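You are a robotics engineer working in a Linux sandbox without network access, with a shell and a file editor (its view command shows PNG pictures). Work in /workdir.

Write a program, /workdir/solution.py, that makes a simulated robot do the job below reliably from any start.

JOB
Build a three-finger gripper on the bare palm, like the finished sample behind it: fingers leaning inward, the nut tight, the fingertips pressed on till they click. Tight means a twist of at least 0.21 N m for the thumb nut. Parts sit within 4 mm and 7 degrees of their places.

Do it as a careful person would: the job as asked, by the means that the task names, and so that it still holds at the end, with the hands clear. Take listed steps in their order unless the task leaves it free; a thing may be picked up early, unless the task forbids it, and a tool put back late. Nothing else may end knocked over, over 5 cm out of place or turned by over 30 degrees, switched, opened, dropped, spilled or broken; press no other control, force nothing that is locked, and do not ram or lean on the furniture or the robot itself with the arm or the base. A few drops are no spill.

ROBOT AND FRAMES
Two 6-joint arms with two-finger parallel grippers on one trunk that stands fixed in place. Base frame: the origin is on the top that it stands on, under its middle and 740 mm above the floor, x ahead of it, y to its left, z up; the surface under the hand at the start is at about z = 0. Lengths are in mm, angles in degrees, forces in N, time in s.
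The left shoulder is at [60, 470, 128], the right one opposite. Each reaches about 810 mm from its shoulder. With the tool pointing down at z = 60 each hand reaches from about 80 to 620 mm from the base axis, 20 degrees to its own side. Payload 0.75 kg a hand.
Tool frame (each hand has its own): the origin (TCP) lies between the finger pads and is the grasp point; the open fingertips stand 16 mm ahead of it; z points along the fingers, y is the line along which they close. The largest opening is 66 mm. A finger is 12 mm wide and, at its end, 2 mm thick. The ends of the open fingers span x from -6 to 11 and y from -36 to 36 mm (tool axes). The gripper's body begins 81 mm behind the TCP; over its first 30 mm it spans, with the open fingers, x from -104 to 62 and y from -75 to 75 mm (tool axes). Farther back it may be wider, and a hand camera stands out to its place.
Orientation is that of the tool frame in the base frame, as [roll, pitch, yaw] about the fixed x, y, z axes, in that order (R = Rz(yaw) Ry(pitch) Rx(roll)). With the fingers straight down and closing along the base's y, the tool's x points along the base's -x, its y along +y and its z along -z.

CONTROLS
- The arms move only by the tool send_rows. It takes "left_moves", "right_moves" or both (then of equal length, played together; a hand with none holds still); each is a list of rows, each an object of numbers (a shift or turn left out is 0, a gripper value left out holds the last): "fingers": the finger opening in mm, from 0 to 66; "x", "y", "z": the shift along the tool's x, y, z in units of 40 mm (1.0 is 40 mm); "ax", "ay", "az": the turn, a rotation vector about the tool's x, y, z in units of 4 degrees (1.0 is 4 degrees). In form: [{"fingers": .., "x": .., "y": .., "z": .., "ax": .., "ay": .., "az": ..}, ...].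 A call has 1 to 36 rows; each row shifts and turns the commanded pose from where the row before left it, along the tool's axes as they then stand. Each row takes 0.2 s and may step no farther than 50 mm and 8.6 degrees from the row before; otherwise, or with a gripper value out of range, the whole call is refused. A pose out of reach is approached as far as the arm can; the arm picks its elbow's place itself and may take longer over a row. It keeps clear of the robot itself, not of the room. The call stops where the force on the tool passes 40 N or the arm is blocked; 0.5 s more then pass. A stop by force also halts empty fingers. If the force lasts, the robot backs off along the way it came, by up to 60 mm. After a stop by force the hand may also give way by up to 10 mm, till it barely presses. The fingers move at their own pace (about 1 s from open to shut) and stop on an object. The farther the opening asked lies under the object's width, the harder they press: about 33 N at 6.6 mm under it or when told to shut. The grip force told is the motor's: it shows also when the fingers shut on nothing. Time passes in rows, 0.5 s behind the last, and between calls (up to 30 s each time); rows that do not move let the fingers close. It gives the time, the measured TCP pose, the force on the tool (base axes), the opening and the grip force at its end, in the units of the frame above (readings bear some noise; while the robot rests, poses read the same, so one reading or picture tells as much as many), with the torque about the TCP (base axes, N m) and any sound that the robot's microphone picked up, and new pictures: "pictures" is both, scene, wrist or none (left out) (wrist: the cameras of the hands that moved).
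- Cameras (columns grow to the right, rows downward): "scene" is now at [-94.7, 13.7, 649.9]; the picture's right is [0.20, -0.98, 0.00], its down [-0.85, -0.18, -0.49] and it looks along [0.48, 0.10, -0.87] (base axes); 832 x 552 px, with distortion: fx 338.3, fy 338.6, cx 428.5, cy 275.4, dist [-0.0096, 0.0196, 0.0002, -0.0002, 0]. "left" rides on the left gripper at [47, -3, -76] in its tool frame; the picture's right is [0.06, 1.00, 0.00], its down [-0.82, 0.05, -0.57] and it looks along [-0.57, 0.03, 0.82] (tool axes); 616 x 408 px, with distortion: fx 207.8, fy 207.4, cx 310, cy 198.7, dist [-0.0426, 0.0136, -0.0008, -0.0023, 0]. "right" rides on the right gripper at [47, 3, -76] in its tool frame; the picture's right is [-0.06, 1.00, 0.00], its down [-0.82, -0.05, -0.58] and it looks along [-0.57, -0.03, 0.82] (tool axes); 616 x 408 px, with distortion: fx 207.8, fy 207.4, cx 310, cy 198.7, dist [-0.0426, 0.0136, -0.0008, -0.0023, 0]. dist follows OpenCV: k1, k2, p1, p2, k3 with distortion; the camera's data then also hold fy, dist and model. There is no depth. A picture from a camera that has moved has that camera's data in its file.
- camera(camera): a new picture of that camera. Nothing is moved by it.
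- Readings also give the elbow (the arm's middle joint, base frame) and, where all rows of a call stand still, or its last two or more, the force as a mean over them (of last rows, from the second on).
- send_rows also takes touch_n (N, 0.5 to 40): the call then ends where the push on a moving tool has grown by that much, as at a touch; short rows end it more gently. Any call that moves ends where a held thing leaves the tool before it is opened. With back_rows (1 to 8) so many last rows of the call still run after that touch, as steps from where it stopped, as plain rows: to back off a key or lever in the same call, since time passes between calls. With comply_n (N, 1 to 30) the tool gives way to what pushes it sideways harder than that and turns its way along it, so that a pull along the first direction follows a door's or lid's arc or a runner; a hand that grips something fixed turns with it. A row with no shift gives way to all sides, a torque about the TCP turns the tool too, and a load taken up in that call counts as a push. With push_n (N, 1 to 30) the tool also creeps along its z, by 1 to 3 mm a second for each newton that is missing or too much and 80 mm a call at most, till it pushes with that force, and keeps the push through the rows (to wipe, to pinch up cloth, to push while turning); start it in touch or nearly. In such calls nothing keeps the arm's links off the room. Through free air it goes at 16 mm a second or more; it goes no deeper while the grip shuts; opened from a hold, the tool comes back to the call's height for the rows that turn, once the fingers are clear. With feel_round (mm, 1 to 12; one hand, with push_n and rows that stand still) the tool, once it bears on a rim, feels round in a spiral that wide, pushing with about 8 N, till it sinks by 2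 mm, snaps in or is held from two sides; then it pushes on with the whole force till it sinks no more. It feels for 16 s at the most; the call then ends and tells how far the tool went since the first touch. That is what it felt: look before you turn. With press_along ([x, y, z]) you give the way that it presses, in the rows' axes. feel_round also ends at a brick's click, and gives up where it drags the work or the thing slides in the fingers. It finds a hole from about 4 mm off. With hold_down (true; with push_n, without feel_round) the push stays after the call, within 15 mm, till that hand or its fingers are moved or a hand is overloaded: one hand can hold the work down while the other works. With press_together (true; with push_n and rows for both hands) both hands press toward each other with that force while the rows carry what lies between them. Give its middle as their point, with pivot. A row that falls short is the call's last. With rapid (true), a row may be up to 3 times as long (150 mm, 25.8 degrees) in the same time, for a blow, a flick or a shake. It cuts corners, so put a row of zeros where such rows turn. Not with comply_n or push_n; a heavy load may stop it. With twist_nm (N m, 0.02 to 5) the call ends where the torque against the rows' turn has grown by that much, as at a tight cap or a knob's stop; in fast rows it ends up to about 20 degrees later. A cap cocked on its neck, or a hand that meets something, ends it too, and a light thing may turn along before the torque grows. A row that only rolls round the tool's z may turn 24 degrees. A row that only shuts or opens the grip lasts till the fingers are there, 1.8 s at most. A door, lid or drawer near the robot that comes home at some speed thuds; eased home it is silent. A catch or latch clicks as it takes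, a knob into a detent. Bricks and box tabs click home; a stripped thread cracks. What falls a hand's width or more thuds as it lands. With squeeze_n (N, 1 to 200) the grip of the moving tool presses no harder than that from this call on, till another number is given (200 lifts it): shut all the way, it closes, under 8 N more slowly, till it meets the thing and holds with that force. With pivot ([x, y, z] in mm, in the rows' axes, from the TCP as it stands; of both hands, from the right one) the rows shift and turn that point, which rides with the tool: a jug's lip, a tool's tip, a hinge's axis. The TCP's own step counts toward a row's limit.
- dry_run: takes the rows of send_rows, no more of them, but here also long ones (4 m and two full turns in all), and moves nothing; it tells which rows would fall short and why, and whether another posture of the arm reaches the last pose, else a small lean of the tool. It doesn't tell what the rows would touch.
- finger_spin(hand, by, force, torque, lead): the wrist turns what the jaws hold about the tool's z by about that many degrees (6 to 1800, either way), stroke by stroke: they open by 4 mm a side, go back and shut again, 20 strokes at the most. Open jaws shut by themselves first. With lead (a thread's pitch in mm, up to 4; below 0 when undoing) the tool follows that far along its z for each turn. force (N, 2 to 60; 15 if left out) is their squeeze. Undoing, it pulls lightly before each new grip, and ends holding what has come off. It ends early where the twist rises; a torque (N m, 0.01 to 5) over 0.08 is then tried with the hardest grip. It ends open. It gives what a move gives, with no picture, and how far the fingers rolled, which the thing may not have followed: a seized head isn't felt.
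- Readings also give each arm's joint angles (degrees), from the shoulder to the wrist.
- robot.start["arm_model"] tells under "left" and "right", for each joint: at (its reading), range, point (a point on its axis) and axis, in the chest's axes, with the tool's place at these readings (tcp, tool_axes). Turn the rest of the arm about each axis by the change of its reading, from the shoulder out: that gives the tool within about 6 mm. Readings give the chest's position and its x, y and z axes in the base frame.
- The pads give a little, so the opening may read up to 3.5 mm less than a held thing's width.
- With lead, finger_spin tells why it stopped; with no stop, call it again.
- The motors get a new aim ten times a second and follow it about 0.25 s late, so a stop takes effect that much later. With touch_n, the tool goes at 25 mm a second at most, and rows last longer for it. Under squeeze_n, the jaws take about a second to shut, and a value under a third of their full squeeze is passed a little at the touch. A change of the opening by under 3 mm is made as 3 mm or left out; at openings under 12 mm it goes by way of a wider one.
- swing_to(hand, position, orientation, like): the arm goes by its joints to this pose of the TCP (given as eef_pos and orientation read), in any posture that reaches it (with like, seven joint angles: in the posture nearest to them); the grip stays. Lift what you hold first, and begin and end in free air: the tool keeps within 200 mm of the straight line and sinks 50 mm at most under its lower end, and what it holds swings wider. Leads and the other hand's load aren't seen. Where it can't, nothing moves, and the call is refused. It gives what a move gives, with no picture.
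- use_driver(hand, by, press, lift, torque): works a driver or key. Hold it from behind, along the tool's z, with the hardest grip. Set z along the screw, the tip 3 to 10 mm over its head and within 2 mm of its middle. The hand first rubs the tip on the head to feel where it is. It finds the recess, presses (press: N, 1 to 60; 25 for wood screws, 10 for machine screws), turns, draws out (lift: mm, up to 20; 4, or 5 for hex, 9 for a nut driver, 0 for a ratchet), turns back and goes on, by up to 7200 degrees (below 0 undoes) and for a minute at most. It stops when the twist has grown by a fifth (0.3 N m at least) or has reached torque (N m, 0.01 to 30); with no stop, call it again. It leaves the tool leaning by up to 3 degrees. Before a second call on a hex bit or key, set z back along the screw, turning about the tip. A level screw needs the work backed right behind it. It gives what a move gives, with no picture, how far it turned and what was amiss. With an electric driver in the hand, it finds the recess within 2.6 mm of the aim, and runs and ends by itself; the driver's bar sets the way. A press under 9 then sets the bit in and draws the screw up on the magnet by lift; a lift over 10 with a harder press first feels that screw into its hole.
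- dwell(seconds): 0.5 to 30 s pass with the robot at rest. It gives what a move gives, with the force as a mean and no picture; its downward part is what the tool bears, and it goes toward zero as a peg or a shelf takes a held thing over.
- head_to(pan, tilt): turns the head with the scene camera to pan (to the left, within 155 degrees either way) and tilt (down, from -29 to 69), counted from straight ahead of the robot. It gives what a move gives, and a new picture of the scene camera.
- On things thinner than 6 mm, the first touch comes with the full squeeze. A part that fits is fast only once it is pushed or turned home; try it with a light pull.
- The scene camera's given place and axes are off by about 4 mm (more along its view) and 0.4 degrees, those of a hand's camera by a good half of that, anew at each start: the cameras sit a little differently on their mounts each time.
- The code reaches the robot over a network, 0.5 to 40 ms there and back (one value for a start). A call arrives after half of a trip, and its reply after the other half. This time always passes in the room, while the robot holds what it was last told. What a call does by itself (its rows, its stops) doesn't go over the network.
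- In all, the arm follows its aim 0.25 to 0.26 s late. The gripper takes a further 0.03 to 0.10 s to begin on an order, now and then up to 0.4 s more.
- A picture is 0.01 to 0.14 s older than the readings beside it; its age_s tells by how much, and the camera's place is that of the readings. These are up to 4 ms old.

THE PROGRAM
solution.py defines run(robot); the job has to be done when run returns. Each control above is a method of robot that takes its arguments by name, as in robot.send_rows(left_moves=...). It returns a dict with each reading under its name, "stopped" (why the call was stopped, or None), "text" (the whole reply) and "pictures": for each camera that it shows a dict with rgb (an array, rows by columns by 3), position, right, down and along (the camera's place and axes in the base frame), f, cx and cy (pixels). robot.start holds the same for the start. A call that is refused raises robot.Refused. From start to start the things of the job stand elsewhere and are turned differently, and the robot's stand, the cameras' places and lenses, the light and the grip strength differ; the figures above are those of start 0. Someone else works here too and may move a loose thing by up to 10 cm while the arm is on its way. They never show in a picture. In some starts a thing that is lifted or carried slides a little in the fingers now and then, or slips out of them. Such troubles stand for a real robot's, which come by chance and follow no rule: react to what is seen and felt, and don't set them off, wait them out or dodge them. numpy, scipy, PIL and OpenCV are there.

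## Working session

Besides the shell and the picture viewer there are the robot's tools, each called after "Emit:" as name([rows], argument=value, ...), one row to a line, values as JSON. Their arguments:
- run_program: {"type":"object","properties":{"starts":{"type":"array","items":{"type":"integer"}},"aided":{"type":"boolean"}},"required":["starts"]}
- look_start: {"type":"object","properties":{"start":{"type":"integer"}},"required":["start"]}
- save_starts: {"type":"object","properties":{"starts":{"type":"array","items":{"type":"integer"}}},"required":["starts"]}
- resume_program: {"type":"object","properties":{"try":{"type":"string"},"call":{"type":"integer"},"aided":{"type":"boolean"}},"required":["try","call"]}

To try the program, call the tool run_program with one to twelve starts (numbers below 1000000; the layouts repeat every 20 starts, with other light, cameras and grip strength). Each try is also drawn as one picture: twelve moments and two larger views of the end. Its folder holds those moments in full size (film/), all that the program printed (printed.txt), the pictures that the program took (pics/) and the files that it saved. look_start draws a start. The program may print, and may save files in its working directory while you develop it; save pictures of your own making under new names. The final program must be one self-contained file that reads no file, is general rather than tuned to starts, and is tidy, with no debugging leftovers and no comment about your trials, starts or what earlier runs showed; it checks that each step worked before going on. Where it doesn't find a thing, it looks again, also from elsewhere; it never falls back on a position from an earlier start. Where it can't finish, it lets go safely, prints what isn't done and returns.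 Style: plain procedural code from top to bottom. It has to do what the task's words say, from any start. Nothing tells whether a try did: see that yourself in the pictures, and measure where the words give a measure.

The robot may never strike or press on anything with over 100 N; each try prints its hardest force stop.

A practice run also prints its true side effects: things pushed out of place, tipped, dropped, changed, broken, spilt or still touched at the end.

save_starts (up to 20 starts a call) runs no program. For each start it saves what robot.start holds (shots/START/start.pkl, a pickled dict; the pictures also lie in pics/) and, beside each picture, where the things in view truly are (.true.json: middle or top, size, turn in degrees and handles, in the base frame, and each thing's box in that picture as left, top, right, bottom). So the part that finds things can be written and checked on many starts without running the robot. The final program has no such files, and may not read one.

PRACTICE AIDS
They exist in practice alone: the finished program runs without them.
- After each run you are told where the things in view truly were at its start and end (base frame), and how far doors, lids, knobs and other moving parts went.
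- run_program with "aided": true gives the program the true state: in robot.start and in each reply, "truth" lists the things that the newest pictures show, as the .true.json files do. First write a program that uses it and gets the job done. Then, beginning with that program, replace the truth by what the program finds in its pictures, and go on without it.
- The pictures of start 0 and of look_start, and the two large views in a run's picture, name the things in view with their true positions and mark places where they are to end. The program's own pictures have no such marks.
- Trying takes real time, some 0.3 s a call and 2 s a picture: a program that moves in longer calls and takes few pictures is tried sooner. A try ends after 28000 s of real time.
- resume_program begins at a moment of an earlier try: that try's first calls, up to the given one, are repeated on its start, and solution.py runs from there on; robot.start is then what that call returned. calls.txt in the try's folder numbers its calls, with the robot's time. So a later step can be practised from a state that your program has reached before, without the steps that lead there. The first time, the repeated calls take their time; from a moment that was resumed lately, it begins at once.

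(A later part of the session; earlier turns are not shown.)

```bash
cd /workdir; cat src/d_vision* src/e_search* src/f_paths*
```

```text
# ---------------------------------------------------------------- pictures

MAT_COLOUR = np.array([72, 100, 77], np.float32)


def ramp(values, zero, one):
    return np.clip((values - zero) / (one - zero), 0, 1)


def make_view(picture, pose, hand=()):
    """A picture, its camera's pose, the bodies of the hand in front of it, and maps of its colours and edges."""
    rgb = picture["rgb"].astype(np.float32)
    smooth = cv2.GaussianBlur(rgb, (0, 0), 0.8)
    few = smooth[::4, ::4].reshape(-1, 3)
    few = few[(few[:, 1] > 1.17 * few[:, 0]) & (few[:, 1] > 1.08 * few[:, 2]) & (few[:, 1] > 35)]
    mat = np.median(few, axis=0) if len(few) > 200 else MAT_COLOUR
    r, g, b = cv2.split(smooth * (MAT_COLOUR / mat))
    blue, warm = ramp((b - g) / (g + 15), 0.12, 0.3), ramp((r - b) / (r + 15), 0.25, 0.45)
    red = ramp((r - g) / (r + 5), 0.26, 0.4)
    green = ramp((2 * g - r - b) / (2 * g + 10), 0.09, 0.18) * (1 - blue) * (1 - warm)
    grey = 1 - np.minimum(1, green + blue + warm)
    colours = dict(green=green, blue=blue, orange=warm * red, brass=warm * (1 - red), grey=grey,
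                   black=grey * ramp(g, 90, 70), white=grey * ramp(g, 75, 100), laden=grey * ramp(g, 130, 100) + warm * red,
                   wood=ramp((r - b) / (r + 15), 0.15, 0.25) * (1 - red))
    gx, gy = cv2.Sobel(smooth, -1, 1, 0, scale=1 / 8), cv2.Sobel(smooth, -1, 0, 1, scale=1 / 8)
    xx, yy, xy = (gx * gx).sum(2), (gy * gy).sum(2), (gx * gy).sum(2)
    grain = float(np.sqrt(np.median((xx + yy)[::4, ::4])))
    floor = xx + yy + (2 + 1.5 * grain) ** 2
    ways = cv2.GaussianBlur(np.dstack([(xx - yy) / floor, 2 * xy / floor]), (0, 0), 0.8)
    return Record(rgb=rgb, pose=pose, back=inv(pose), hand=list(hand), colours=colours, ways=ways, grain=grain,
                  size=np.array(rgb.shape[1::-1]), focal=np.array([picture["f"], picture["fy"]]),
                  centre=np.array([picture["cx"], picture["cy"]]), dist=np.array(picture["dist"], float))


def project(view, points):
    local = place(view.back, points)
    x, y = (local[..., :2] / np.maximum(local[..., 2:], 5)).T
    k1, k2, p1, p2, _ = view.dist
    r = np.minimum(x * x + y * y, 3)
    gain = 1 + r * (k1 + r * k2) + np.clip(2 * (p1 * y + p2 * x), -0.02, 0.02)
    bent = [x * gain + p2 * r, y * gain + p1 * r]
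    return np.array(bent).T * view.focal + view.centre


def at_height(view, pixel, z):
    """The point at height z that shows in that pixel."""
    lens = np.array([[view.focal[0], 0, view.centre[0]], [0, view.focal[1], view.centre[1]], [0, 0, 1]])
    ray = view.pose[:3, :3] @ np.append(cv2.undistortPoints(np.array([[pixel]], float), lens, view.dist), 1)
    return view.pose[:3, 3] + ray * (z - view.pose[2, 3]) / min(ray[2], -0.01)


def silhouette(view, bodies, grow=0):
    """A mask of where these bodies, each a shape and its pose, would show."""
    mask = np.zeros(view.size[::-1], np.uint8)
    for shape, pose in bodies:
        for solid in shape.solids:
            corners = place(pose, solid)
            depth = place(view.back, corners)[:, 2] - 8
            if depth.max() > 0:
                if depth.min() < 0:
                    front, behind = corners[depth > 0], corners[depth <= 0]
                    share = depth[depth > 0, None] / (depth[depth > 0, None] - depth[depth <= 0])
                    cuts = front[:, None] + share[..., None] * (behind - front[:, None])
                    corners = np.vstack([front, *cuts])
                hull = cv2.convexHull(np.round(project(view, corners) * 16).astype(np.int32))
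                cv2.fillConvexPoly(mask, hull, 255, cv2.LINE_AA, 4)
    mask = (mask > 215).astype(np.uint8)
    return cv2.dilate(mask, np.ones((2 * grow + 1,) * 2, np.uint8)) if grow else mask


def hidden(points, eye, shape, pose, swell):
    """Which points the shape, swollen by that much, hides from the eye."""
    points, eye = place(inv(pose), points), place(inv(pose), eye)
    covered = np.zeros(len(points), bool)
    rays, to_middle = points - eye, shape.middle - eye
    near = norm(np.cross(rays, to_middle), axis=1) < (shape.radius + swell) * norm(rays, axis=1)
    for faces in shape.planes if near.any() else ():
        a, b = points[near] @ faces[:, :3].T + faces[:, 3] - swell, faces[:, :3] @ eye + faces[:, 3] - swell
        t = a / np.where(a == b, 1e-9, a - b)
        enters, leaves = np.where((a > 0) & (b <= 0), t, 0).max(1), np.where((a <= 0) & (b > 0), t, 1).min(1)
        covered[near] |= (enters < leaves) & ~((a > 0) & (b > 0)).any(1)
    return covered


def visible_edges(view, bodies, others):
    """The edge samples of these bodies that the camera can see."""
    eye, edges = view.pose[:3, 3], []
    for shape, pose in bodies:
        local = [shape.edges]
        for radius, z0, z1, x in shape.rounds:
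            towards = place(inv(pose), eye)[:2] - [x, 0]
            spread = np.degrees(np.arccos(min(1, radius / norm(towards))))
            for side in (-spread, spread):
                local.append(place_edges(shift(x) @ turn("z", heading(towards) + side),
                                         line((radius, 0, z0), (radius, 0, z1), 1.5)))
        edges.append(place_edges(pose, np.vstack(local)))
    edges = np.vstack(edges)
    pixels = project(view, edges[:, :3])
    edges = edges[((pixels > 4) & (pixels < view.size - 5)).all(1) & (place(view.back, edges[:, :3])[:, 2] > 15)]
    for group, swell in ((bodies, -0.25), (others, 0.4), (view.hand, 0.7)):
        for shape, pose in group:
            edges = edges[~hidden(edges[:, :3], eye, shape, pose, swell)]
    return edges


def edge_pixels(view, edges):
    """Pixel, normal and weight of each edge sample."""
    pixels = project(view, edges[:, :3])
    along = (project(view, edges[:, :3] + 0.01 * edges[:, 3:]) - pixels) * 100
    length = norm(along, axis=1) + 1e-9
    return pixels, along[:, ::-1] * [-1, 1] / length[:, None], np.minimum(length / 3, 1)


def nearest_steps(view, pixels, normals, reach):
    """How far along each normal the likeliest step in colour lies, and how clear it is (0 to 1)."""
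    offsets = np.arange(-reach - 1, reach + 1.01, 0.25)
    profile = 0
    for aside in (-1, 0, 1):
        spots = (pixels + aside * normals[:, ::-1] * [1, -1])[:, None] + offsets[:, None] * normals[:, None]
        profile = profile + cv2.remap(view.rgb, spots.astype(np.float32), None, cv2.INTER_CUBIC, None, cv2.BORDER_REPLICATE)
    steps, offsets = norm(profile[:, 6:] - profile[:, :-6], axis=2) / 3, offsets[3:-3]
    peaks = np.pad((steps[:, 1:-1] > steps[:, :-2]) & (steps[:, 1:-1] >= steps[:, 2:]), ((0, 0), (1, 1)))
    merit = peaks * np.minimum(steps, 40) * np.exp(-(offsets / reach) ** 2)
    best = np.clip(merit.argmax(1), 1, len(offsets) - 2)
    before, top, after = (steps[np.arange(len(best)), best + i] for i in (-1, 0, 1))
    fine = np.clip(0.5 * (before - after) / (before - 2 * top + after - 1e-9), -1, 1)
    return offsets[best] + 0.25 * fine, ramp(top, 3 + 1.5 * view.grain, 8 + 3 * view.grain) * (merit.max(1) > 0)


def pixel_rates(view, points, frame):
    """How the points' pixels move with each of the six small steps in the frame."""
    pixels = project(view, points)
    slides = np.stack([(project(view, points + 0.01 * axis) - pixels) * 100 for axis in frame[:3, :3].T], -1)
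    return np.dstack([slides, np.radians(np.cross(place(inv(frame), points)[:, None], slides))])


def moved(bodies, change):
    return [(shape, change @ pose) for shape, pose in bodies]


def fit_edges(view, bodies, others, frame, doubt, start=np.zeros(6), reaches=(3, 2, 1.5, 1.5)):
    """Moves the bodies as one till their edges lie on the picture's.

    The doubt says how far they may be off, as six steps in the frame. Returns the change of pose, the share
    and the amount of visible edge that agrees, and how firmly the picture holds each step.
    """
    step, firmness, share, amount = np.array(start, float), np.zeros((6, 6)), 0.0, 0.0
    prior = np.diag(1 / np.square(doubt))
    for reach in reaches:
        change = frame @ from_step(step) @ inv(frame)
        edges = visible_edges(view, moved(bodies, change), others)
        if len(edges) < 8:
            return Record(change=change, share=0.0, amount=0.0, firmness=firmness)
        pixels, normals, weights = edge_pixels(view, edges)
        offsets, clear = nearest_steps(view, pixels, normals, reach)
        rates = np.einsum("ni,nij->nj", normals, pixel_rates(view, edges[:, :3], frame @ shift(*step[:3])))
        more = np.zeros(6)
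        for width in (reach / 2, reach / 4, max(0.35, reach / 6)):
            trust = 2 * weights * clear / (1 + ((offsets - rates @ more) / width) ** 2)
            firmness = rates.T @ (rates * trust[:, None])
            more = np.linalg.solve(firmness + prior, rates.T @ (trust * offsets) - prior @ step)
        step += more
        amount = weights @ (clear * (abs(offsets - rates @ more) < 0.7))
        share = amount / weights.sum()
    return Record(change=frame @ from_step(step) @ inv(frame), share=share, amount=amount, firmness=firmness)


def evidence(view, colour, others):
    """For each pixel: whether it has the colour (1 to -1, 0 where something else explains it), and its edge's way."""
    has = 2 * view.colours[colour] - 1
    alike = [(shape, pose) for shape, pose in others if shape.colour == colour or colour in ("grey", "black", "white")]
    has[silhouette(view, alike, 1) > 0] *= 0.0
    has[(silhouette(view, others) > 0) & (has < 0)] *= 0.5
    layers = np.dstack([has, view.ways])
    layers[silhouette(view, view.hand, 1) > 0] = 0
    return cv2.copyMakeBorder(layers, 64, 64, 64, 64, cv2.BORDER_CONSTANT)


def best_shift(view, layers, bodies, others, reach):
    """Slides the bodies' look over the picture. Returns the best shift and its scores for colour and edges."""
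    mask = silhouette(view, bodies)
    x, y, width, height = cv2.boundingRect(cv2.dilate(mask, None))
    edges = visible_edges(view, bodies, others)
    if width < 4 or height < 4 or len(edges) < 8:
        return Record(shift=np.zeros(2), score=-1.0, area=0.0, length=0.0, colour=0.0, edge=0.0)
    pixels, normals, weights = edge_pixels(view, edges)
    look = np.zeros((height, width, 3), np.float32)
    look[..., 0] = mask[y:y + height, x:x + width]
    area, length = look[..., 0].sum(), weights.sum()
    columns, rows = np.clip(np.round(pixels).astype(int) - [x, y], 0, [width - 1, height - 1]).T
    way = np.c_[normals[:, 0] ** 2 - normals[:, 1] ** 2, 2 * normals[:, 0] * normals[:, 1]]
    np.add.at(look[..., 1:], (rows, columns), way * weights[:, None] * area / length)
    patch = layers[y + 64 - reach:y + 64 + height + reach, x + 64 - reach:x + 64 + width + reach]
    _, _, _, (dx, dy) = cv2.minMaxLoc(cv2.matchTemplate(patch, look, cv2.TM_CCORR))
    sums = (patch[dy:dy + height, dx:dx + width] * look).sum((0, 1))
    return Record(shift=np.array([dx, dy]) - reach, area=area, length=length, colour=sums[0],
                  edge=sums[1:].sum() * length / area)


def best_fit(view, guesses, others, doubt, reach, axes=np.eye(4), keep=3):
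    """Of several guesses, each a list of bodies, the one that best explains the picture once it is fitted.

    The doubt counts along the given axes, about the first body's middle; reach is in pixels.
    """
    shape = guesses[0][0][0]
    layers = evidence(view, shape.colour, others)
    matches = [best_shift(view, layers, bodies, others, reach) for bodies in guesses]
    area, length = max(m.area for m in matches) + 1, max(m.length for m in matches) + 1

    def merit(match):
        return match.colour / area + (match.edge - 0.2 * match.length) / length

    fits = []
    for match, bodies in sorted(zip(matches, guesses), key=lambda pair: -merit(pair[0]))[:keep]:
        frame = axes.copy()
        frame[:3, 3] = place(bodies[0][1], shape.middle)
        seen = visible_edges(view, bodies, others)
        rates = pixel_rates(view, seen[:, :3].mean(0, keepdims=True) if len(seen) else frame[None, :3, 3], frame)[0]
        gain = rates.T * np.square(doubt)[:, None]
        fit = fit_edges(view, bodies, others, frame, doubt, gain @ np.linalg.solve(rates @ gain + np.eye(2), match.shift),
                        (5, 3, 2, 1.5, 1.5) if area > 5000 else (3, 2, 1.5, 1.5))
        fit.pose = fit.change @ bodies[0][1]
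        match = best_shift(view, layers, moved(bodies, fit.change), others, 0)
        fit.merit = merit(match) + (fit.amount - 0.4 * match.length) / length
        fit.merit += 0.12 * (fit.pose[2, 2] > 0.9)
        fit.frame = frame
        fits.append(fit)
    fit = max(fits, key=lambda fit: fit.merit)
    inside = silhouette(view, [(shape, fit.pose)]) > 0
    around = (silhouette(view, [(shape, fit.pose)], 4) > 0) & (silhouette(view, [(shape, fit.pose)], 1) == 0)
    has = layers[64:-64, 64:-64, 0]
    fit.cover = np.maximum(has[inside], 0).sum() / (abs(has[inside]).sum() + 0.1 * inside.sum() + 1)
    fit.spill = np.maximum(has[around], 0).sum() / (around.sum() + 1)
    return fit


# ---------------------------------------------------------------- finding things

ORDER = ("knuckle", "plate", "nut", "finger", "tip")
WANTED = {"stand": 1, "palm": 1, "plate": 1, "knuckle": 3, "nut": 1, "holder": 1, "finger": 3, "tip": 3}
# Half the thickness of each kind's blob, and the share of its outline that its colour fills from afar.
GIRTH = {"stand": 35, "palm": 62, "plate": 26, "knuckle": 13, "nut": 13, "holder": 24, "finger": 10, "tip": 9}
FILL = {"stand": 0.35, "palm": 0.8, "plate": 0.85, "knuckle": 0.72, "nut": 0.72, "holder": 0.75, "finger": 0.7, "tip": 0.5}
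SLOTS = [shift(x, 0, 6) for x in (-55, 0, 55)]
# The things on which a fallen part can come to rest, and the heights of their tops.
TOPS = {"holder": 24.0, "palm": PALM_TOP}


def make_thing(kind, pose, on=None):
    """A thing in the cell: on the table or on the thing that carries it, and fast once screwed or pressed home."""
    return Record(kind=kind, shape=SHAPES[kind], pose=pose, on=on, fast=False, examined=False)


def bodies_of(things):
    return [(thing.shape, thing.pose) for thing in things]


def without(things, some):
    return [thing for thing in things if not any(thing is other for other in some)]


def middle_of(thing):
    return place(thing.pose, thing.shape.middle)


def on_table(thing):
    return place(thing.pose, thing.shape.corners)[:, 2].min() < 4


def poses_behind(view, pixel, kind, level=0.0):
    """The ways in which a thing of that kind could rest at that level so that its middle shows in the pixel."""
    shape, poses = SHAPES[kind], []
    rests = shape.rests[kind == "finger":]
    if level:
        rests = rests + [turn("z", way) @ turn("y", 22) @ turn("z", -way) @ shape.rests[0] for way in range(0, 360, 60)]
    for rest in rests:
        spot = at_height(view, pixel, level + place(rest, shape.middle)[2]) - place(rest, shape.middle)
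        upright = abs(rest[2, 2]) > 0.99
        yaws = np.arange(0, shape.period or 1, 10 if shape.radius > 60 else 20) if upright else np.arange(0, 360, 20)
        poses += [shift(*spot) @ turn("z", yaw) @ rest for yaw in yaws]
    return poses


def span(view, pose, length):
    """How many pixels a length takes up at the place of that pose."""
    return length * view.focal[0] / max(40, place(view.back, pose[:3, 3])[2])


def seeds(view, kind, things, level=0.0):
    """Pixels in the middle of unexplained blobs on the mat that are about as thick as that kind, best first."""
    shape = SHAPES[kind]
    mat = cv2.morphologyEx((view.colours["green"] > 0.5).astype(np.uint8), cv2.MORPH_OPEN, np.ones((9, 9), np.uint8))
    if not mat.any():
        return []
    table = cv2.fillConvexPoly(np.zeros_like(mat), cv2.convexHull(cv2.findNonZero(mat)), 1)
    blobs = (view.colours[shape.colour] > 0.5) * table * (1 - silhouette(view, bodies_of(things) + view.hand, 1))
    blobs = cv2.morphologyEx(blobs, cv2.MORPH_CLOSE, np.ones((3, 3), np.uint8))
    depth = cv2.GaussianBlur(cv2.distanceTransform(blobs, cv2.DIST_L2, 5), (0, 0), 1)
    _, labels, stats, _ = cv2.connectedComponentsWithStats(blobs)
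    ranked = []
    for row, column in np.argwhere((depth > 1.2) & (depth == cv2.dilate(depth, np.ones((7, 7), np.uint8)))):
        pixel = np.array([column, row], float)
        spot = at_height(view, pixel, level + shape.middle[2])
        thickness = depth[row, column] / span(view, shift(*spot), GIRTH[kind])
        if 0.3 < thickness < 1.8 and norm(spot[:2]) < 800:
            expected = silhouette(view, [(shape, shift(*spot[:2], level))]).sum() + 1
            ranked.append((abs(np.log(thickness)) + abs(np.log(stats[labels[row, column], 4] / expected)), pixel))
    return [pixel for oddness, pixel in sorted(ranked, key=lambda pair: pair[0]) if oddness < 4]


def is_over(top, point, margin):
    return gap(bodies_of([top]), np.array([[*point[:2], TOPS[top.kind] - 1]])) < margin


def fit_blob(view, pixel, kind, things, top=None):
    """The pose of a thing of that kind that best explains the blob at the pixel. On a top it may lie askew."""
    shape, poses = SHAPES[kind], poses_behind(view, pixel, kind, TOPS[top.kind] if top else 0)
    reach = min(50, 4 + int(span(view, poses[0], shape.radius / 2)))
    doubt = (15, 15, 8, 8, 8, 12) if top else (15, 15, 0.5, 0.3, 0.3, 12)
    others = bodies_of(without(things, [top]))
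    fit = best_fit(view, [[(shape, pose)] for pose in poses], others, doubt, reach, keep=8 if top else 5)
    if kind == "finger":
        fit = best_fit(view, [[(shape, fit.pose)], [(shape, fit.pose @ MIRRORED)]], others, doubt, 2)
    middle = place(fit.pose, shape.middle)
    possible = gap(others, middle[None]) > 0 and (not top or is_over(top, middle, shape.radius / 2))
    fit.belief = min(1, fit.cover / FILL[kind]) - fit.spill + fit.share - 0.15 * bool(top) if possible else 0
    return fit


def search(view, kind, things, count, tops=()):
    """The fits of up to that many things of a kind, on the table or on the tops, besides the things already known."""
    found, tried = [], np.zeros(view.size[::-1], np.uint8)
    pixels = seeds(view, kind, things)[:4 * count + 6]
    for top in tops:
        on_top = seeds(view, kind, without(things, [top]), TOPS[top.kind])
        pixels += [pixel for pixel in on_top if is_over(top, at_height(view, pixel, TOPS[top.kind]), 5)][:3]
    for pixel in pixels:
        if tried[int(pixel[1]), int(pixel[0])] or sum(fit.belief > 1.65 for fit in found) >= count:
            continue
        known = things + [make_thing(kind, fit.pose) for fit in found]
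        behind = [top for top in tops if is_over(top, at_height(view, pixel, TOPS[top.kind] + 10), 35)]
        fit = max((fit_blob(view, pixel, kind, known, top) for top in [None, *behind]), key=lambda fit: fit.belief)
        if fit.cover > (0.35 if tops else 0.6) * FILL[kind] and fit.spill < 0.4 and fit.belief > 1.2:
            found.append(fit)
            tried |= silhouette(view, [(SHAPES[kind], fit.pose)], 1)
    return sorted(found, key=lambda fit: -fit.belief)[:count]


def fingers_in(view, holder, things):
    """The fingers that stand in the holder's slots. A slot is judged by the part of a finger that no other hides."""
    shape, others = SHAPES["finger"], bodies_of(things)
    rows = [[(shape, holder.pose @ slot @ turn("z", way)) for slot in SLOTS] for way in (0, 180)]
    fit = best_fit(view, rows, others, (2, 2, 1, 0.3, 0.3, 2), 3)
    row = moved(min(rows, key=lambda row: angle_between(row[0][1][:3, 0], fit.pose[:3, 0])), fit.change)
    found = []
    for number, body in enumerate(row):
        own = silhouette(view, [body]) > silhouette(view, row[:number] + row[number + 1:] + view.hand, 1)
        own &= silhouette(view, bodies_of([holder])) == 0 if (own > silhouette(view, bodies_of([holder]))).sum() > 30 else True
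        own = own if own.sum() > 15 else silhouette(view, [body]) > 0
        if own.any() and view.colours["orange"][own].mean() > 0.4:
            found.append(make_thing("finger", body[1], holder))
    return found


# ---------------------------------------------------------------- keeping clear

def jaws_at(tool, opening):
    return [(jaw, tool @ shift(y=side * opening / 2)) for side, jaw in JAWS.items()]


def cloud_of(bodies):
    return np.vstack([place(pose, shape.skin) for shape, pose in bodies])


def gap(bodies, cloud):
    """The least distance from these bodies to the points, as far as it is under 40 mm."""
    least = 40.0
    for shape, pose in bodies:
        near = place(inv(pose), cloud[norm(cloud - place(pose, shape.middle), axis=1) < shape.radius + least])
        for faces in shape.planes if len(near) else ():
            least = min(least, (near @ faces[:, :3].T + faces[:, 3]).max(1).min())
    return least


def lowest(bodies):
    return min(place(pose, shape.corners)[:, 2].min() for shape, pose in bodies)


def clearance(arm, q, opening, cloud, load=()):
    """How near the arm comes to the table or the points. The load is bodies in the tool's frame."""
    elbow, wrist, tool = links(arm, q)
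    bodies = [(HAND, tool)] + jaws_at(tool, opening) + moved(load, tool)
    forearm = wrist - elbow
    high = cloud[cloud[:, 2] > min(elbow[2], wrist[2]) - 90]
    along = np.clip((high - elbow) @ forearm / (forearm @ forearm), 0, 1)
    beside = norm(high - elbow - along[:, None] * forearm, axis=1).min(initial=100) - 42
    return min(gap(bodies, cloud), lowest(bodies), beside)


def held_parts(cell):
    return [arm.held for arm in cell.arms.values() if arm.held]


def all_but(cell, things):
    """The bodies on the table besides these."""
    return bodies_of(without(cell.things, things + held_parts(cell)))


def raised(arm, q, height):
    """Joint angles that hold the tool that much higher: straight above if the arm reaches there."""
    tool = shift(z=height) @ links(arm, q)[2]
    if room_in_joints(arm, tool) > 5:
        return joints(arm, tool)
    return q + [0, -height / 8, 0, 0, np.clip(height / 8, 0, max(0, arm.high[4] - 6 - q[4])) * (abs(q[3]) < 30), 0]


def travel(cell, arm, goal, unseen=()):
    """Takes the tool to the goal by the lowest way that is clear of the known things and of the unseen bodies."""
    other = cell.arms["left" if arm.side == "right" else "right"]
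    cloud = cloud_of(all_but(cell, []) + [*unseen, (HAND, tool_pose(other))] + jaws_at(tool_pose(other), other.opening))
    load = [(arm.held.shape, arm.grip)] if arm.held else []
    start, end = arm.q + arm.bias, joints(arm, goal)
    room_at_start, room_at_end = (clearance(arm, q, arm.opening, cloud, load) - 3 for q in (start, end))

    def margin(way):
        """By how much the way falls short of the room that it should have; infinitely where it nearly touches."""
        least = 0.0
        for a, b in zip([start] + way, way):
            for t in np.linspace(0, 1, int(norm((b - a) * [8, 9, 6, 4, 4, 2]) / 18) + 2):
                q = a + t * (b - a)
                room = clearance(arm, q, arm.opening, cloud, load)
                if room < min(room_at_start + norm(q - start) / 2, room_at_end + norm(q - end) / 2, 6):
                    return -np.inf
                least = min(least, room - min(room_at_start + 1.5 * norm(q - start), room_at_end + 1.5 * norm(q - end), 25))
        return least

    drawn_in = [np.r_[q[0], -5, 95, 0, 85, q[5]] for q in (start, end)]
    ways = [[end]] + [[raised(arm, start, up), raised(arm, end, down), end]
                      for up, down in ((30, 30), (70, 30), (30, 70), (70, 70), (130, 70), (70, 130), (130, 130), (200, 200))]
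    ways += [[raised(arm, start, up), *drawn_in, raised(arm, end, up), end] for up in (40, 120)]
    margins = []
    for way in ways:
        margins.append(margin(way))
        if margins[-1] > -2:
            break
    if max(margins) == -np.inf:
        raise Trouble(f"the {arm.side} arm has no clear way")
    move_joints(arm, ways[int(np.argmax(margins))])


def park(cell, arm):
    """Takes the arm out of the scene camera's view of the table and out of the other arm's way."""
    goal = shift(300, arm.shoulder[1], 280) @ DOWN
    if norm(miss_of(arm, goal, np.zeros(3))) > 40:
        travel(cell, arm, goal)


def clear_for(cell, arm):
    for other in without(cell.arms.values(), [arm]):
        park(cell, other)
```

```bash
cd /workdir; cat src/g_look* src/g_seats* src/h_grasps*
```

```text
# ---------------------------------------------------------------- looking

def scene_view(cell, pan=0, tilt=64):
    picture = cell.robot.head_to(pan=pan, tilt=tilt)["pictures"]["scene"]
    hands = [body for arm in cell.arms.values() for body in [(HAND, tool_pose(arm))] + jaws_at(tool_pose(arm), arm.opening)]
    return make_view(picture, cell.scene_error @ camera_pose(picture), hands)


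def wrist_view(arm, close=True):
    """A view from the hand's camera. Close by, in the hand's shadow, white looks like any grey."""
    picture = play(arm, [{}], pictures="wrist")["pictures"][arm.side]
    view = make_view(picture, tool_pose(arm) @ arm.mount, jaws_at(tool_pose(arm), arm.opening))
    if close:
        view.colours["white"] = view.colours["grey"]
    return view


def of_kind(cell, kind):
    return [thing for thing in cell.things if thing.kind == kind]


def with_load(cell, thing):
    """The thing and all that it carries."""
    return [thing] + [part for other in cell.things if other.on is thing for part in with_load(cell, other)]


def mounted(cell, kind):
    return [thing for thing in with_load(cell, cell.palm) if thing.kind == kind]


def loose(cell, kind):
    return without(of_kind(cell, kind), mounted(cell, kind))


def missing(cell, kind):
    return WANTED[kind] - len(of_kind(cell, kind))


def forget(cell, thing):
    cell.things = without(cell.things, with_load(cell, thing))


def shift_all(cell, thing, change):
    for part in with_load(cell, thing):
        part.pose = change @ part.pose


def track(cell, view, thing, doubt, reach, yaws=(0,)):
    """Fits a thing and its load near where they were last seen. The reach is in mm."""
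    group = with_load(cell, thing)
    pivot = shift(*middle_of(thing))
    guesses = [moved(bodies_of(group), pivot @ turn("z", yaw) @ inv(pivot)) for yaw in yaws]
    pixels = int(min(64, 2 + span(view, pivot, reach)))
    fit = best_fit(view, guesses, all_but(cell, group), doubt, pixels, keep=2)
    fit.change = fit.pose @ inv(thing.pose)
    return fit


def tops_for(cell, kind):
    """Where a part of that kind may lie besides the table: only one whose turn has come can have fallen."""
    due = cell.palm and kind in ORDER and not any(open_seats(cell, earlier) for earlier in ORDER[:ORDER.index(kind)])
    return [thing for thing in cell.things if thing.kind in TOPS and due]


def find_missing(cell, view):
    """Adds what shows of the missing things, but not at places where a near look has twice found nothing."""
    for kind in WANTED:
        refuted = [make_thing(kind, pose) for pose in cell.refuted[kind]
                   if sum(norm((pose - other)[:2, 3]) < 15 for other in cell.refuted[kind]) > 1]
        for holder in of_kind(cell, "holder") if kind == "finger" and missing(cell, kind) else ():
            standing = fingers_in(view, holder, without(cell.things, with_load(cell, holder)[1:]))
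            new = [finger for finger in standing
                   if all(norm((finger.pose - other.pose)[:3, 3]) > 15 for other in of_kind(cell, kind) + refuted)]
            cell.things += new[:missing(cell, kind)]
        for fit in search(view, kind, cell.things + refuted, missing(cell, kind), tops_for(cell, kind)) if missing(cell, kind) else ():
            cell.things.append(make_thing(kind, fit.pose))
            if kind == "stand":
                cell.things.append(make_thing("sample", fit.pose, cell.things[-1]))


def survey(cell):
    """Finds from the scene camera what has moved or is not yet known."""
    for arm in cell.arms.values():
        park(cell, arm)
    for pan, tilt in ((0, 64), (35, 60), (-35, 60)):
        view = scene_view(cell, pan, tilt)
        if pan == 0:
            review(cell, view)
        find_missing(cell, view)
        if not any(missing(cell, kind) for kind in WANTED):
            break
    if not of_kind(cell, "palm"):
        raise Trouble("the palm is not in sight")
    cell.palm = of_kind(cell, "palm")[0]


def review(cell, view):
    """Follows the palm, and forgets the loose things that no longer show where they were."""
    for palm in of_kind(cell, "palm"):
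        fit = track(cell, view, palm, (80, 80, 0.2, 0.1, 0.1, 12), 120, range(-50, 51, 10))
        if fit.share > 0.4 and (norm((fit.pose - palm.pose)[:2, 3]) > 6 or abs(to_step(fit.change)[5]) > 6):
            shift_all(cell, palm, fit.change)
    for thing in without(cell.things, held_parts(cell)):
        if thing.on is None and thing.kind in WANTED and thing.kind not in ("palm", "stand"):
            fit = track(cell, view, thing, (5, 5, 0.5, 0.3, 0.3, 3), 12)
            if fit.cover < 0.75 * FILL[thing.kind] or fit.share < 0.35 or not on_table(thing):
                forget(cell, thing)


def look_around(cell):
    """Looks with the hands' cameras for parts that are hidden from the scene camera."""
    for arm in cell.arms.values():
        for x, share in ((300, 0.2), (420, 0.45), (140, 0.4), (300, 0.8)):
            if not arm.held and any(missing(cell, kind) for kind in ORDER):
                spot = np.array([x, share * arm.shoulder[1], 270])
                travel(cell, arm, shift(*spot) @ turn("z", heading(spot - arm.shoulder)) @ turn("y", -15) @ DOWN)
                find_missing(cell, wrist_view(arm, close=False))
        park(cell, arm)


# ---------------------------------------------------------------- calibration

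def calibrate_mount(arm, view):
    """How the camera sits on the hand, from where the jaws show; and the share of their edges that agrees."""
    nominal = view.pose @ inv(arm.mount) @ arm.nominal_mount
    jaws = [(Record(**{**vars(jaw), "planes": []}), pose) for jaw, pose in view.hand]
    bare = Record(**{**vars(view), "hand": [], "pose": nominal, "back": inv(nominal)})
    fits = [fit_edges(bare, jaws, [], nominal, (2, 2, 2, 0.25, 0.25, 0.25), np.r_[start, 0, 0, 0], (7, 5, 3, 2, 1.5, 1.5))
            for start in itertools.product((0, -3, 3), (0, -3, 3), (-2, 2))]
    fit = max(fits, key=lambda fit: fit.share)
    return to_step(inv(nominal) @ inv(fit.change) @ nominal), fit.share


def viewpoint(cell, arm, spot, outward, sideways, roll, unseen=()):
    """A pose from which the hand's camera sees the spot and its surroundings, leaning and rolled about as asked, or None."""
    cloud = cloud_of([*all_but(cell, []), *unseen])
    for lean in range(outward, 61, 8):
        for distance in (105, 140, 180, 220):
            pose = (shift(*spot) @ turn("z", heading(spot - arm.shoulder)) @ turn("y", -lean) @ turn("x", sideways)
                    @ turn("z", roll) @ DOWN @ shift(-25, 0, -distance))
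            if room_in_joints(arm, pose) > 12 and clearance(arm, joints(arm, pose), 66, cloud) > 35:
                return pose
    return None


def solve_biases(cell, sights, seen_from_scene):
    """Sets the joints' offsets and the palm's pose that agree best with all its sights. Returns the worst misfit."""
    def misfits(values):
        palm = seen_from_scene @ shift(*values[12:14]) @ turn("z", values[14])
        biases = dict(zip(cell.arms, (values[:6], values[6:12])))
        each = [to_step(inv(palm) @ links(arm, q + biases[arm.side])[2] @ arm.mount @ seen) for arm, q, seen in sights]
        return np.r_[(np.array(each) / [0.7, 0.7, 0.7, 0.25, 0.25, 0.25]).ravel(), values[:12] / 2.5, values[12:] / [7, 7, 3]]

    solution = least_squares(misfits, np.zeros(15))
    for arm, bias in zip(cell.arms.values(), (solution.x[:6], solution.x[6:12])):
        arm.bias = bias
    cell.palm.pose = seen_from_scene @ shift(*solution.x[12:14]) @ turn("z", solution.x[14])
    return abs(solution.fun[:-15]).max()


def calibrate(cell):
    """The joints' readings are some degrees off. Each hand looks at the palm from several sides to learn by how much."""
    seen_from_scene, sights = levelled(cell.palm.pose), []
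    for arm in cell.arms.values():
        mounts = []
        set_jaws(arm, 66)
        for outward, sideways, roll in ((10, 0, 0), (-10, 0, -90), (40, 20, 0), (40, -20, 30), (0, 0, 110)):
            goal = viewpoint(cell, arm, place(cell.palm.pose, PALM_TOP * UP), outward, sideways, roll)
            if goal is None:
                continue
            travel(cell, arm, goal)
            view = wrist_view(arm)
            mounts.append(calibrate_mount(arm, view))
            best = max(share for _, share in mounts)
            arm.mount = arm.nominal_mount @ from_step(np.median([step for step, share in mounts if share > best - 0.08], axis=0))
            fit = track(cell, view, cell.palm, (20, 20, 20, 4, 4, 6), 50, (-5, 0, 5))
            if fit.share < 0.55:
                raise Trouble("the palm is not where it was seen")
            sights.append((arm, arm.q, view.back @ fit.pose))
            if solve_biases(cell, sights, seen_from_scene) > 7:
                raise Trouble("the sights of the palm disagree")
        park(cell, arm)
    error = shift(*(cell.palm.pose - seen_from_scene)[:3, 3])
    cell.scene_error = error @ cell.scene_error
    for thing in cell.things:
        if thing.kind not in ("palm", "mast", "base"):
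            thing.pose = error @ thing.pose
    cell.calibrated = True


# ---------------------------------------------------------------- seats

def make_seats(cell, kind, places):
    """Those of the places that are free. Each is a host, a pose in it, and the height at which a part enters."""
    seats = [Record(kind=kind, host=host, offset=offset, entry=entry) for host, offset, entry in places]
    parts = [part for part in of_kind(cell, kind) if part.on]
    return [seat for seat in seats if all(norm((part.pose - seat_pose(seat))[:3, 3]) > 15 for part in parts)]


def seat_pose(seat):
    return seat.host.pose @ seat.offset


def open_seats(cell, kind):
    """The free seats of the gripper for that kind of part."""
    places = {"knuckle": [(cell.palm, turn("z", yaw) @ shift(48.5, 0, PALM_TOP - 12), 12) for yaw in (0, 120, 240)],
              "plate": [(cell.palm, shift(z=PALM_TOP), STUD_TOP - PALM_TOP)],
              "nut": [(cell.palm, shift(z=PALM_TOP + 22), STUD_TOP - PALM_TOP - 22)],
              "finger": [(knuckle, shift(z=20), 18) for knuckle in mounted(cell, "knuckle")],
              "tip": [(finger, shift(PEG_X, 0, 89), 9) for finger in mounted(cell, "finger")]}
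    return make_seats(cell, kind, places[kind])


def open_slots(cell):
    return make_seats(cell, "finger", [(holder, slot @ turn("z", way), 18)
                                       for holder in of_kind(cell, "holder") for slot in SLOTS for way in (0, 180)])


# ---------------------------------------------------------------- choosing grasps

# Where the jaws can take each part: a frame in the part whose y is the closing line, the part's width there,
# how far the jaws' ends may reach past that line (best first), and how much worse that place is than the best.
GRIPS = {
    "knuckle": [(shift(z=28), 24.0, (8.5, 6), 0), (shift(z=28) @ turn("z", 90), 24.2, (8.5, 6), 0)],
    "finger": [(shift(-6, 0, 56), 18.0, (8.5, 5), 0),
               (shift(-5, 0, 50) @ turn("y", -10.3) @ turn("z", 90), 20.0, (8.5, 5), 1),
               (shift(z=23) @ turn("z", 90), 24.4, (5,), 6)],
    "plate": [(shift(z=15.5), 23.8, (6.5,), 0)],
    "nut": [(shift(z=10.5), 29.6, (7,), 0)],
    "tip": [(shift(z=14), 22.0, (8.5, 6), 0)],
}
STAND_OFF = 55


def grasps_of(kind):
    """The ways to hold a part: each with the tool's pose in the part's frame."""
    shape, grasps = SHAPES[kind], []
    for frame, width, depths, cost in GRIPS[kind]:
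        for depth, pitch, flip in itertools.product(depths, range(-165 if shape.period else 0, 181, 15), (0, 180)):
            pose = frame @ turn("y", pitch) @ DOWN @ turn("z", flip) @ shift(-3.3, 0, depth - 16.5)
            if gap([(HAND, pose)] + jaws_at(pose, width + 8), shape.skin) > 1:
                grasps.append(Record(number=len(grasps), pose=pose, width=width, pitch=pitch, cost=cost + (depths[0] - depth) / 2))
    return grasps


GRASPS = {kind: grasps_of(kind) for kind in GRIPS}


def alike(kind, pose):
    """The poses in which the part would look and lie the same."""
    return [pose @ turn("z", yaw) for yaw in range(0, 360, SHAPES[kind].period or 15)]


def strain(arm, grasp, pose, rise):
    """How awkward it is for the arm to hold a part at that pose and to lift it; infinite where it can't."""
    tool = pose @ grasp.pose
    if tool[2, 2] > -0.45 or abs(tool[2, 1]) > 0.3:
        return np.inf
    room = min(room_in_joints(arm, each) for each in (tool, shift(z=rise) @ tool, tool @ shift(z=-STAND_OFF)))
    if room < 6:
        return np.inf
    q = joints(arm, tool)
    return (angle_between(tool[:3, 2], -UP) / 28) ** 2 + (max(0, 32 - room) / 14) ** 2 + abs(q[3]) / 90 + abs(q[5]) / 150


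def elbow_room(arm, grasp, pose, rise, cloud):
    tool = pose @ grasp.pose
    stops = (tool, tool @ shift(z=-25), tool @ shift(z=-STAND_OFF), shift(z=rise) @ tool)
    return min(clearance(arm, joints(arm, each), grasp.width + 14, cloud) for each in stops)


def best_hold(arm, grasp, poses, rise, cloud):
    """Of several poses of a part, the best for this grasp, and its cost."""
    best = Record(cost=np.inf, pose=None)
    for cost, pose in sorted(((strain(arm, grasp, pose, rise), pose) for pose in poses), key=lambda pair: pair[0]):
        if cost >= best.cost:
            break
        room = elbow_room(arm, grasp, pose, rise, cloud)
        cost += max(0, 8 - room) / 4
        if room > 1.5 and cost < best.cost:
            best = Record(cost=cost, pose=pose)
    return best


def holds(cell, thing, poses, rise, among=None):
    """For each arm and grasp that can hold the thing in one of these poses: the best such pose and its cost."""
    found, cloud = {}, cloud_of(all_but(cell, [thing]))
    cloud = cloud[norm(cloud - poses[0][:3, 3], axis=1) < 330]
    for side, number in sorted(among or itertools.product(cell.arms, range(len(GRASPS[thing.kind])))):
        hold = best_hold(cell.arms[side], GRASPS[thing.kind][number], poses, rise, cloud)
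        if hold.pose is not None:
            found[side, number] = hold
    return found


def best_carry(thing, starts, ends, seat=None, extra=0.0):
    """The cheapest arm and grasp that serve at both ends."""
    grasps = GRASPS[thing.kind]
    return cheapest(Record(thing=thing, side=side, grasp=grasps[number], seat=seat, start=start.pose, end=ends[side, number].pose,
                           cost=start.cost + 1.5 * ends[side, number].cost + grasps[number].cost + extra)
                    for (side, number), start in starts.items() if (side, number) in ends)


def free_spots(cell, thing):
    """Places on the table between the arms with room round them, best first."""
    cloud = cloud_of(all_but(cell, [thing]))[:, :2]
    spots = []
    for x, y in itertools.product(range(120, 421, 20), range(-200, 201, 20)):
        room = norm(cloud - [x, y], axis=1).min() - thing.shape.radius
        far = max(norm(arm.shoulder[:2] - [x, y]) for arm in cell.arms.values())
        if room > 25:
            spots.append((far - 4 * min(room, 60), np.array([x, y])))
    chosen = []
    for _, spot in sorted(spots, key=lambda pair: pair[0]):
        if all(norm(spot - other) > 70 for other in chosen):
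            chosen.append(spot)
    return chosen[:4]


def cheapest(carries):
    return min(carries, key=lambda carry: carry.cost, default=Record(cost=np.inf))


def starts_of(cell, thing):
    """The holds in which the thing can be taken, or the one in which it is held."""
    for side, arm in cell.arms.items():
        if arm.held is thing:
            return {(side, arm.grasp.number): Record(cost=0.0, pose=thing.pose)}
    return holds(cell, thing, alike(thing.kind, thing.pose), 35)


def ends_at(cell, thing, seat):
    return holds(cell, thing, alike(seat.kind, seat_pose(seat)), seat.entry + 25)


def plan(cell, things, seats):
    """The best next carry: one of the things to one of the seats, else to a place where it can be taken better.

    Such a place is a free spot of the table or, for a finger that lies, a slot of the holder.
    """
    starts = [(thing, starts_of(cell, thing)) for thing in things]
    ends = [(seat, ends_at(cell, things[0], seat)) for seat in seats]
    best = cheapest(best_carry(thing, start, end, seat) for thing, start in starts for seat, end in ends)
    if best.cost > 9 and things[0].kind == "finger":
        slots = [(seat, ends_at(cell, things[0], seat)) for seat in open_slots(cell) if things[0].on is None]
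        best = cheapest([best, *moves_between_seats(cell, starts, ends),
                         *(best_carry(thing, start, end, seat, 8) for thing, start in starts for seat, end in slots)])
        ends += [(seat, {key: Record(cost=hold.cost + 5, pose=hold.pose) for key, hold in end.items()}) for seat, end in slots]
    for thing, start in starts:
        if best.cost > 8.5 and start:
            best = detour(cell, thing, start, [end for _, end in ends], best)
    return best


def moves_between_seats(cell, starts, ends):
    """A finger can move on from a seat that is easier to fill."""
    for finger in () if held_parts(cell) else mounted(cell, "finger"):
        here = starts_of(cell, finger)
        refill = cheapest(best_carry(thing, start, here) for thing, start in starts).cost
        yield from (best_carry(finger, here, end, seat, refill + 3) for seat, end in ends)


def detour(cell, thing, start, ends, best):
    """A carry to the table, if that beats the best so far: to where the thing can go on from, or at least lies more upright."""
    useful = set().union(*ends)
    for spot, rest in itertools.product(free_spots(cell, thing), thing.shape.rests[thing.kind == "finger":]):
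        for yaw in range(0, 360, 45) if thing.shape.period or abs(rest[2, 2]) < 0.99 else [0]:
            poses = alike(thing.kind, shift(*spot) @ turn("z", yaw) @ rest)
            there = holds(cell, thing, poses, 35, start)
            if best_carry(thing, start, there).cost + 3 < best.cost:
                between = holds(cell, thing, poses, 35, useful) if useful else {}
                onward = cheapest(best_carry(thing, between, end) for end in ends).cost
                upright = rest[2, 2] > thing.pose[2, 2] + 0.5 or held_parts(cell)
                best = cheapest([best, best_carry(thing, start, there, None, min(onward, 40 if upright else np.inf) + 3)])
            if best.cost < 8.5:
                return best
    return best
```

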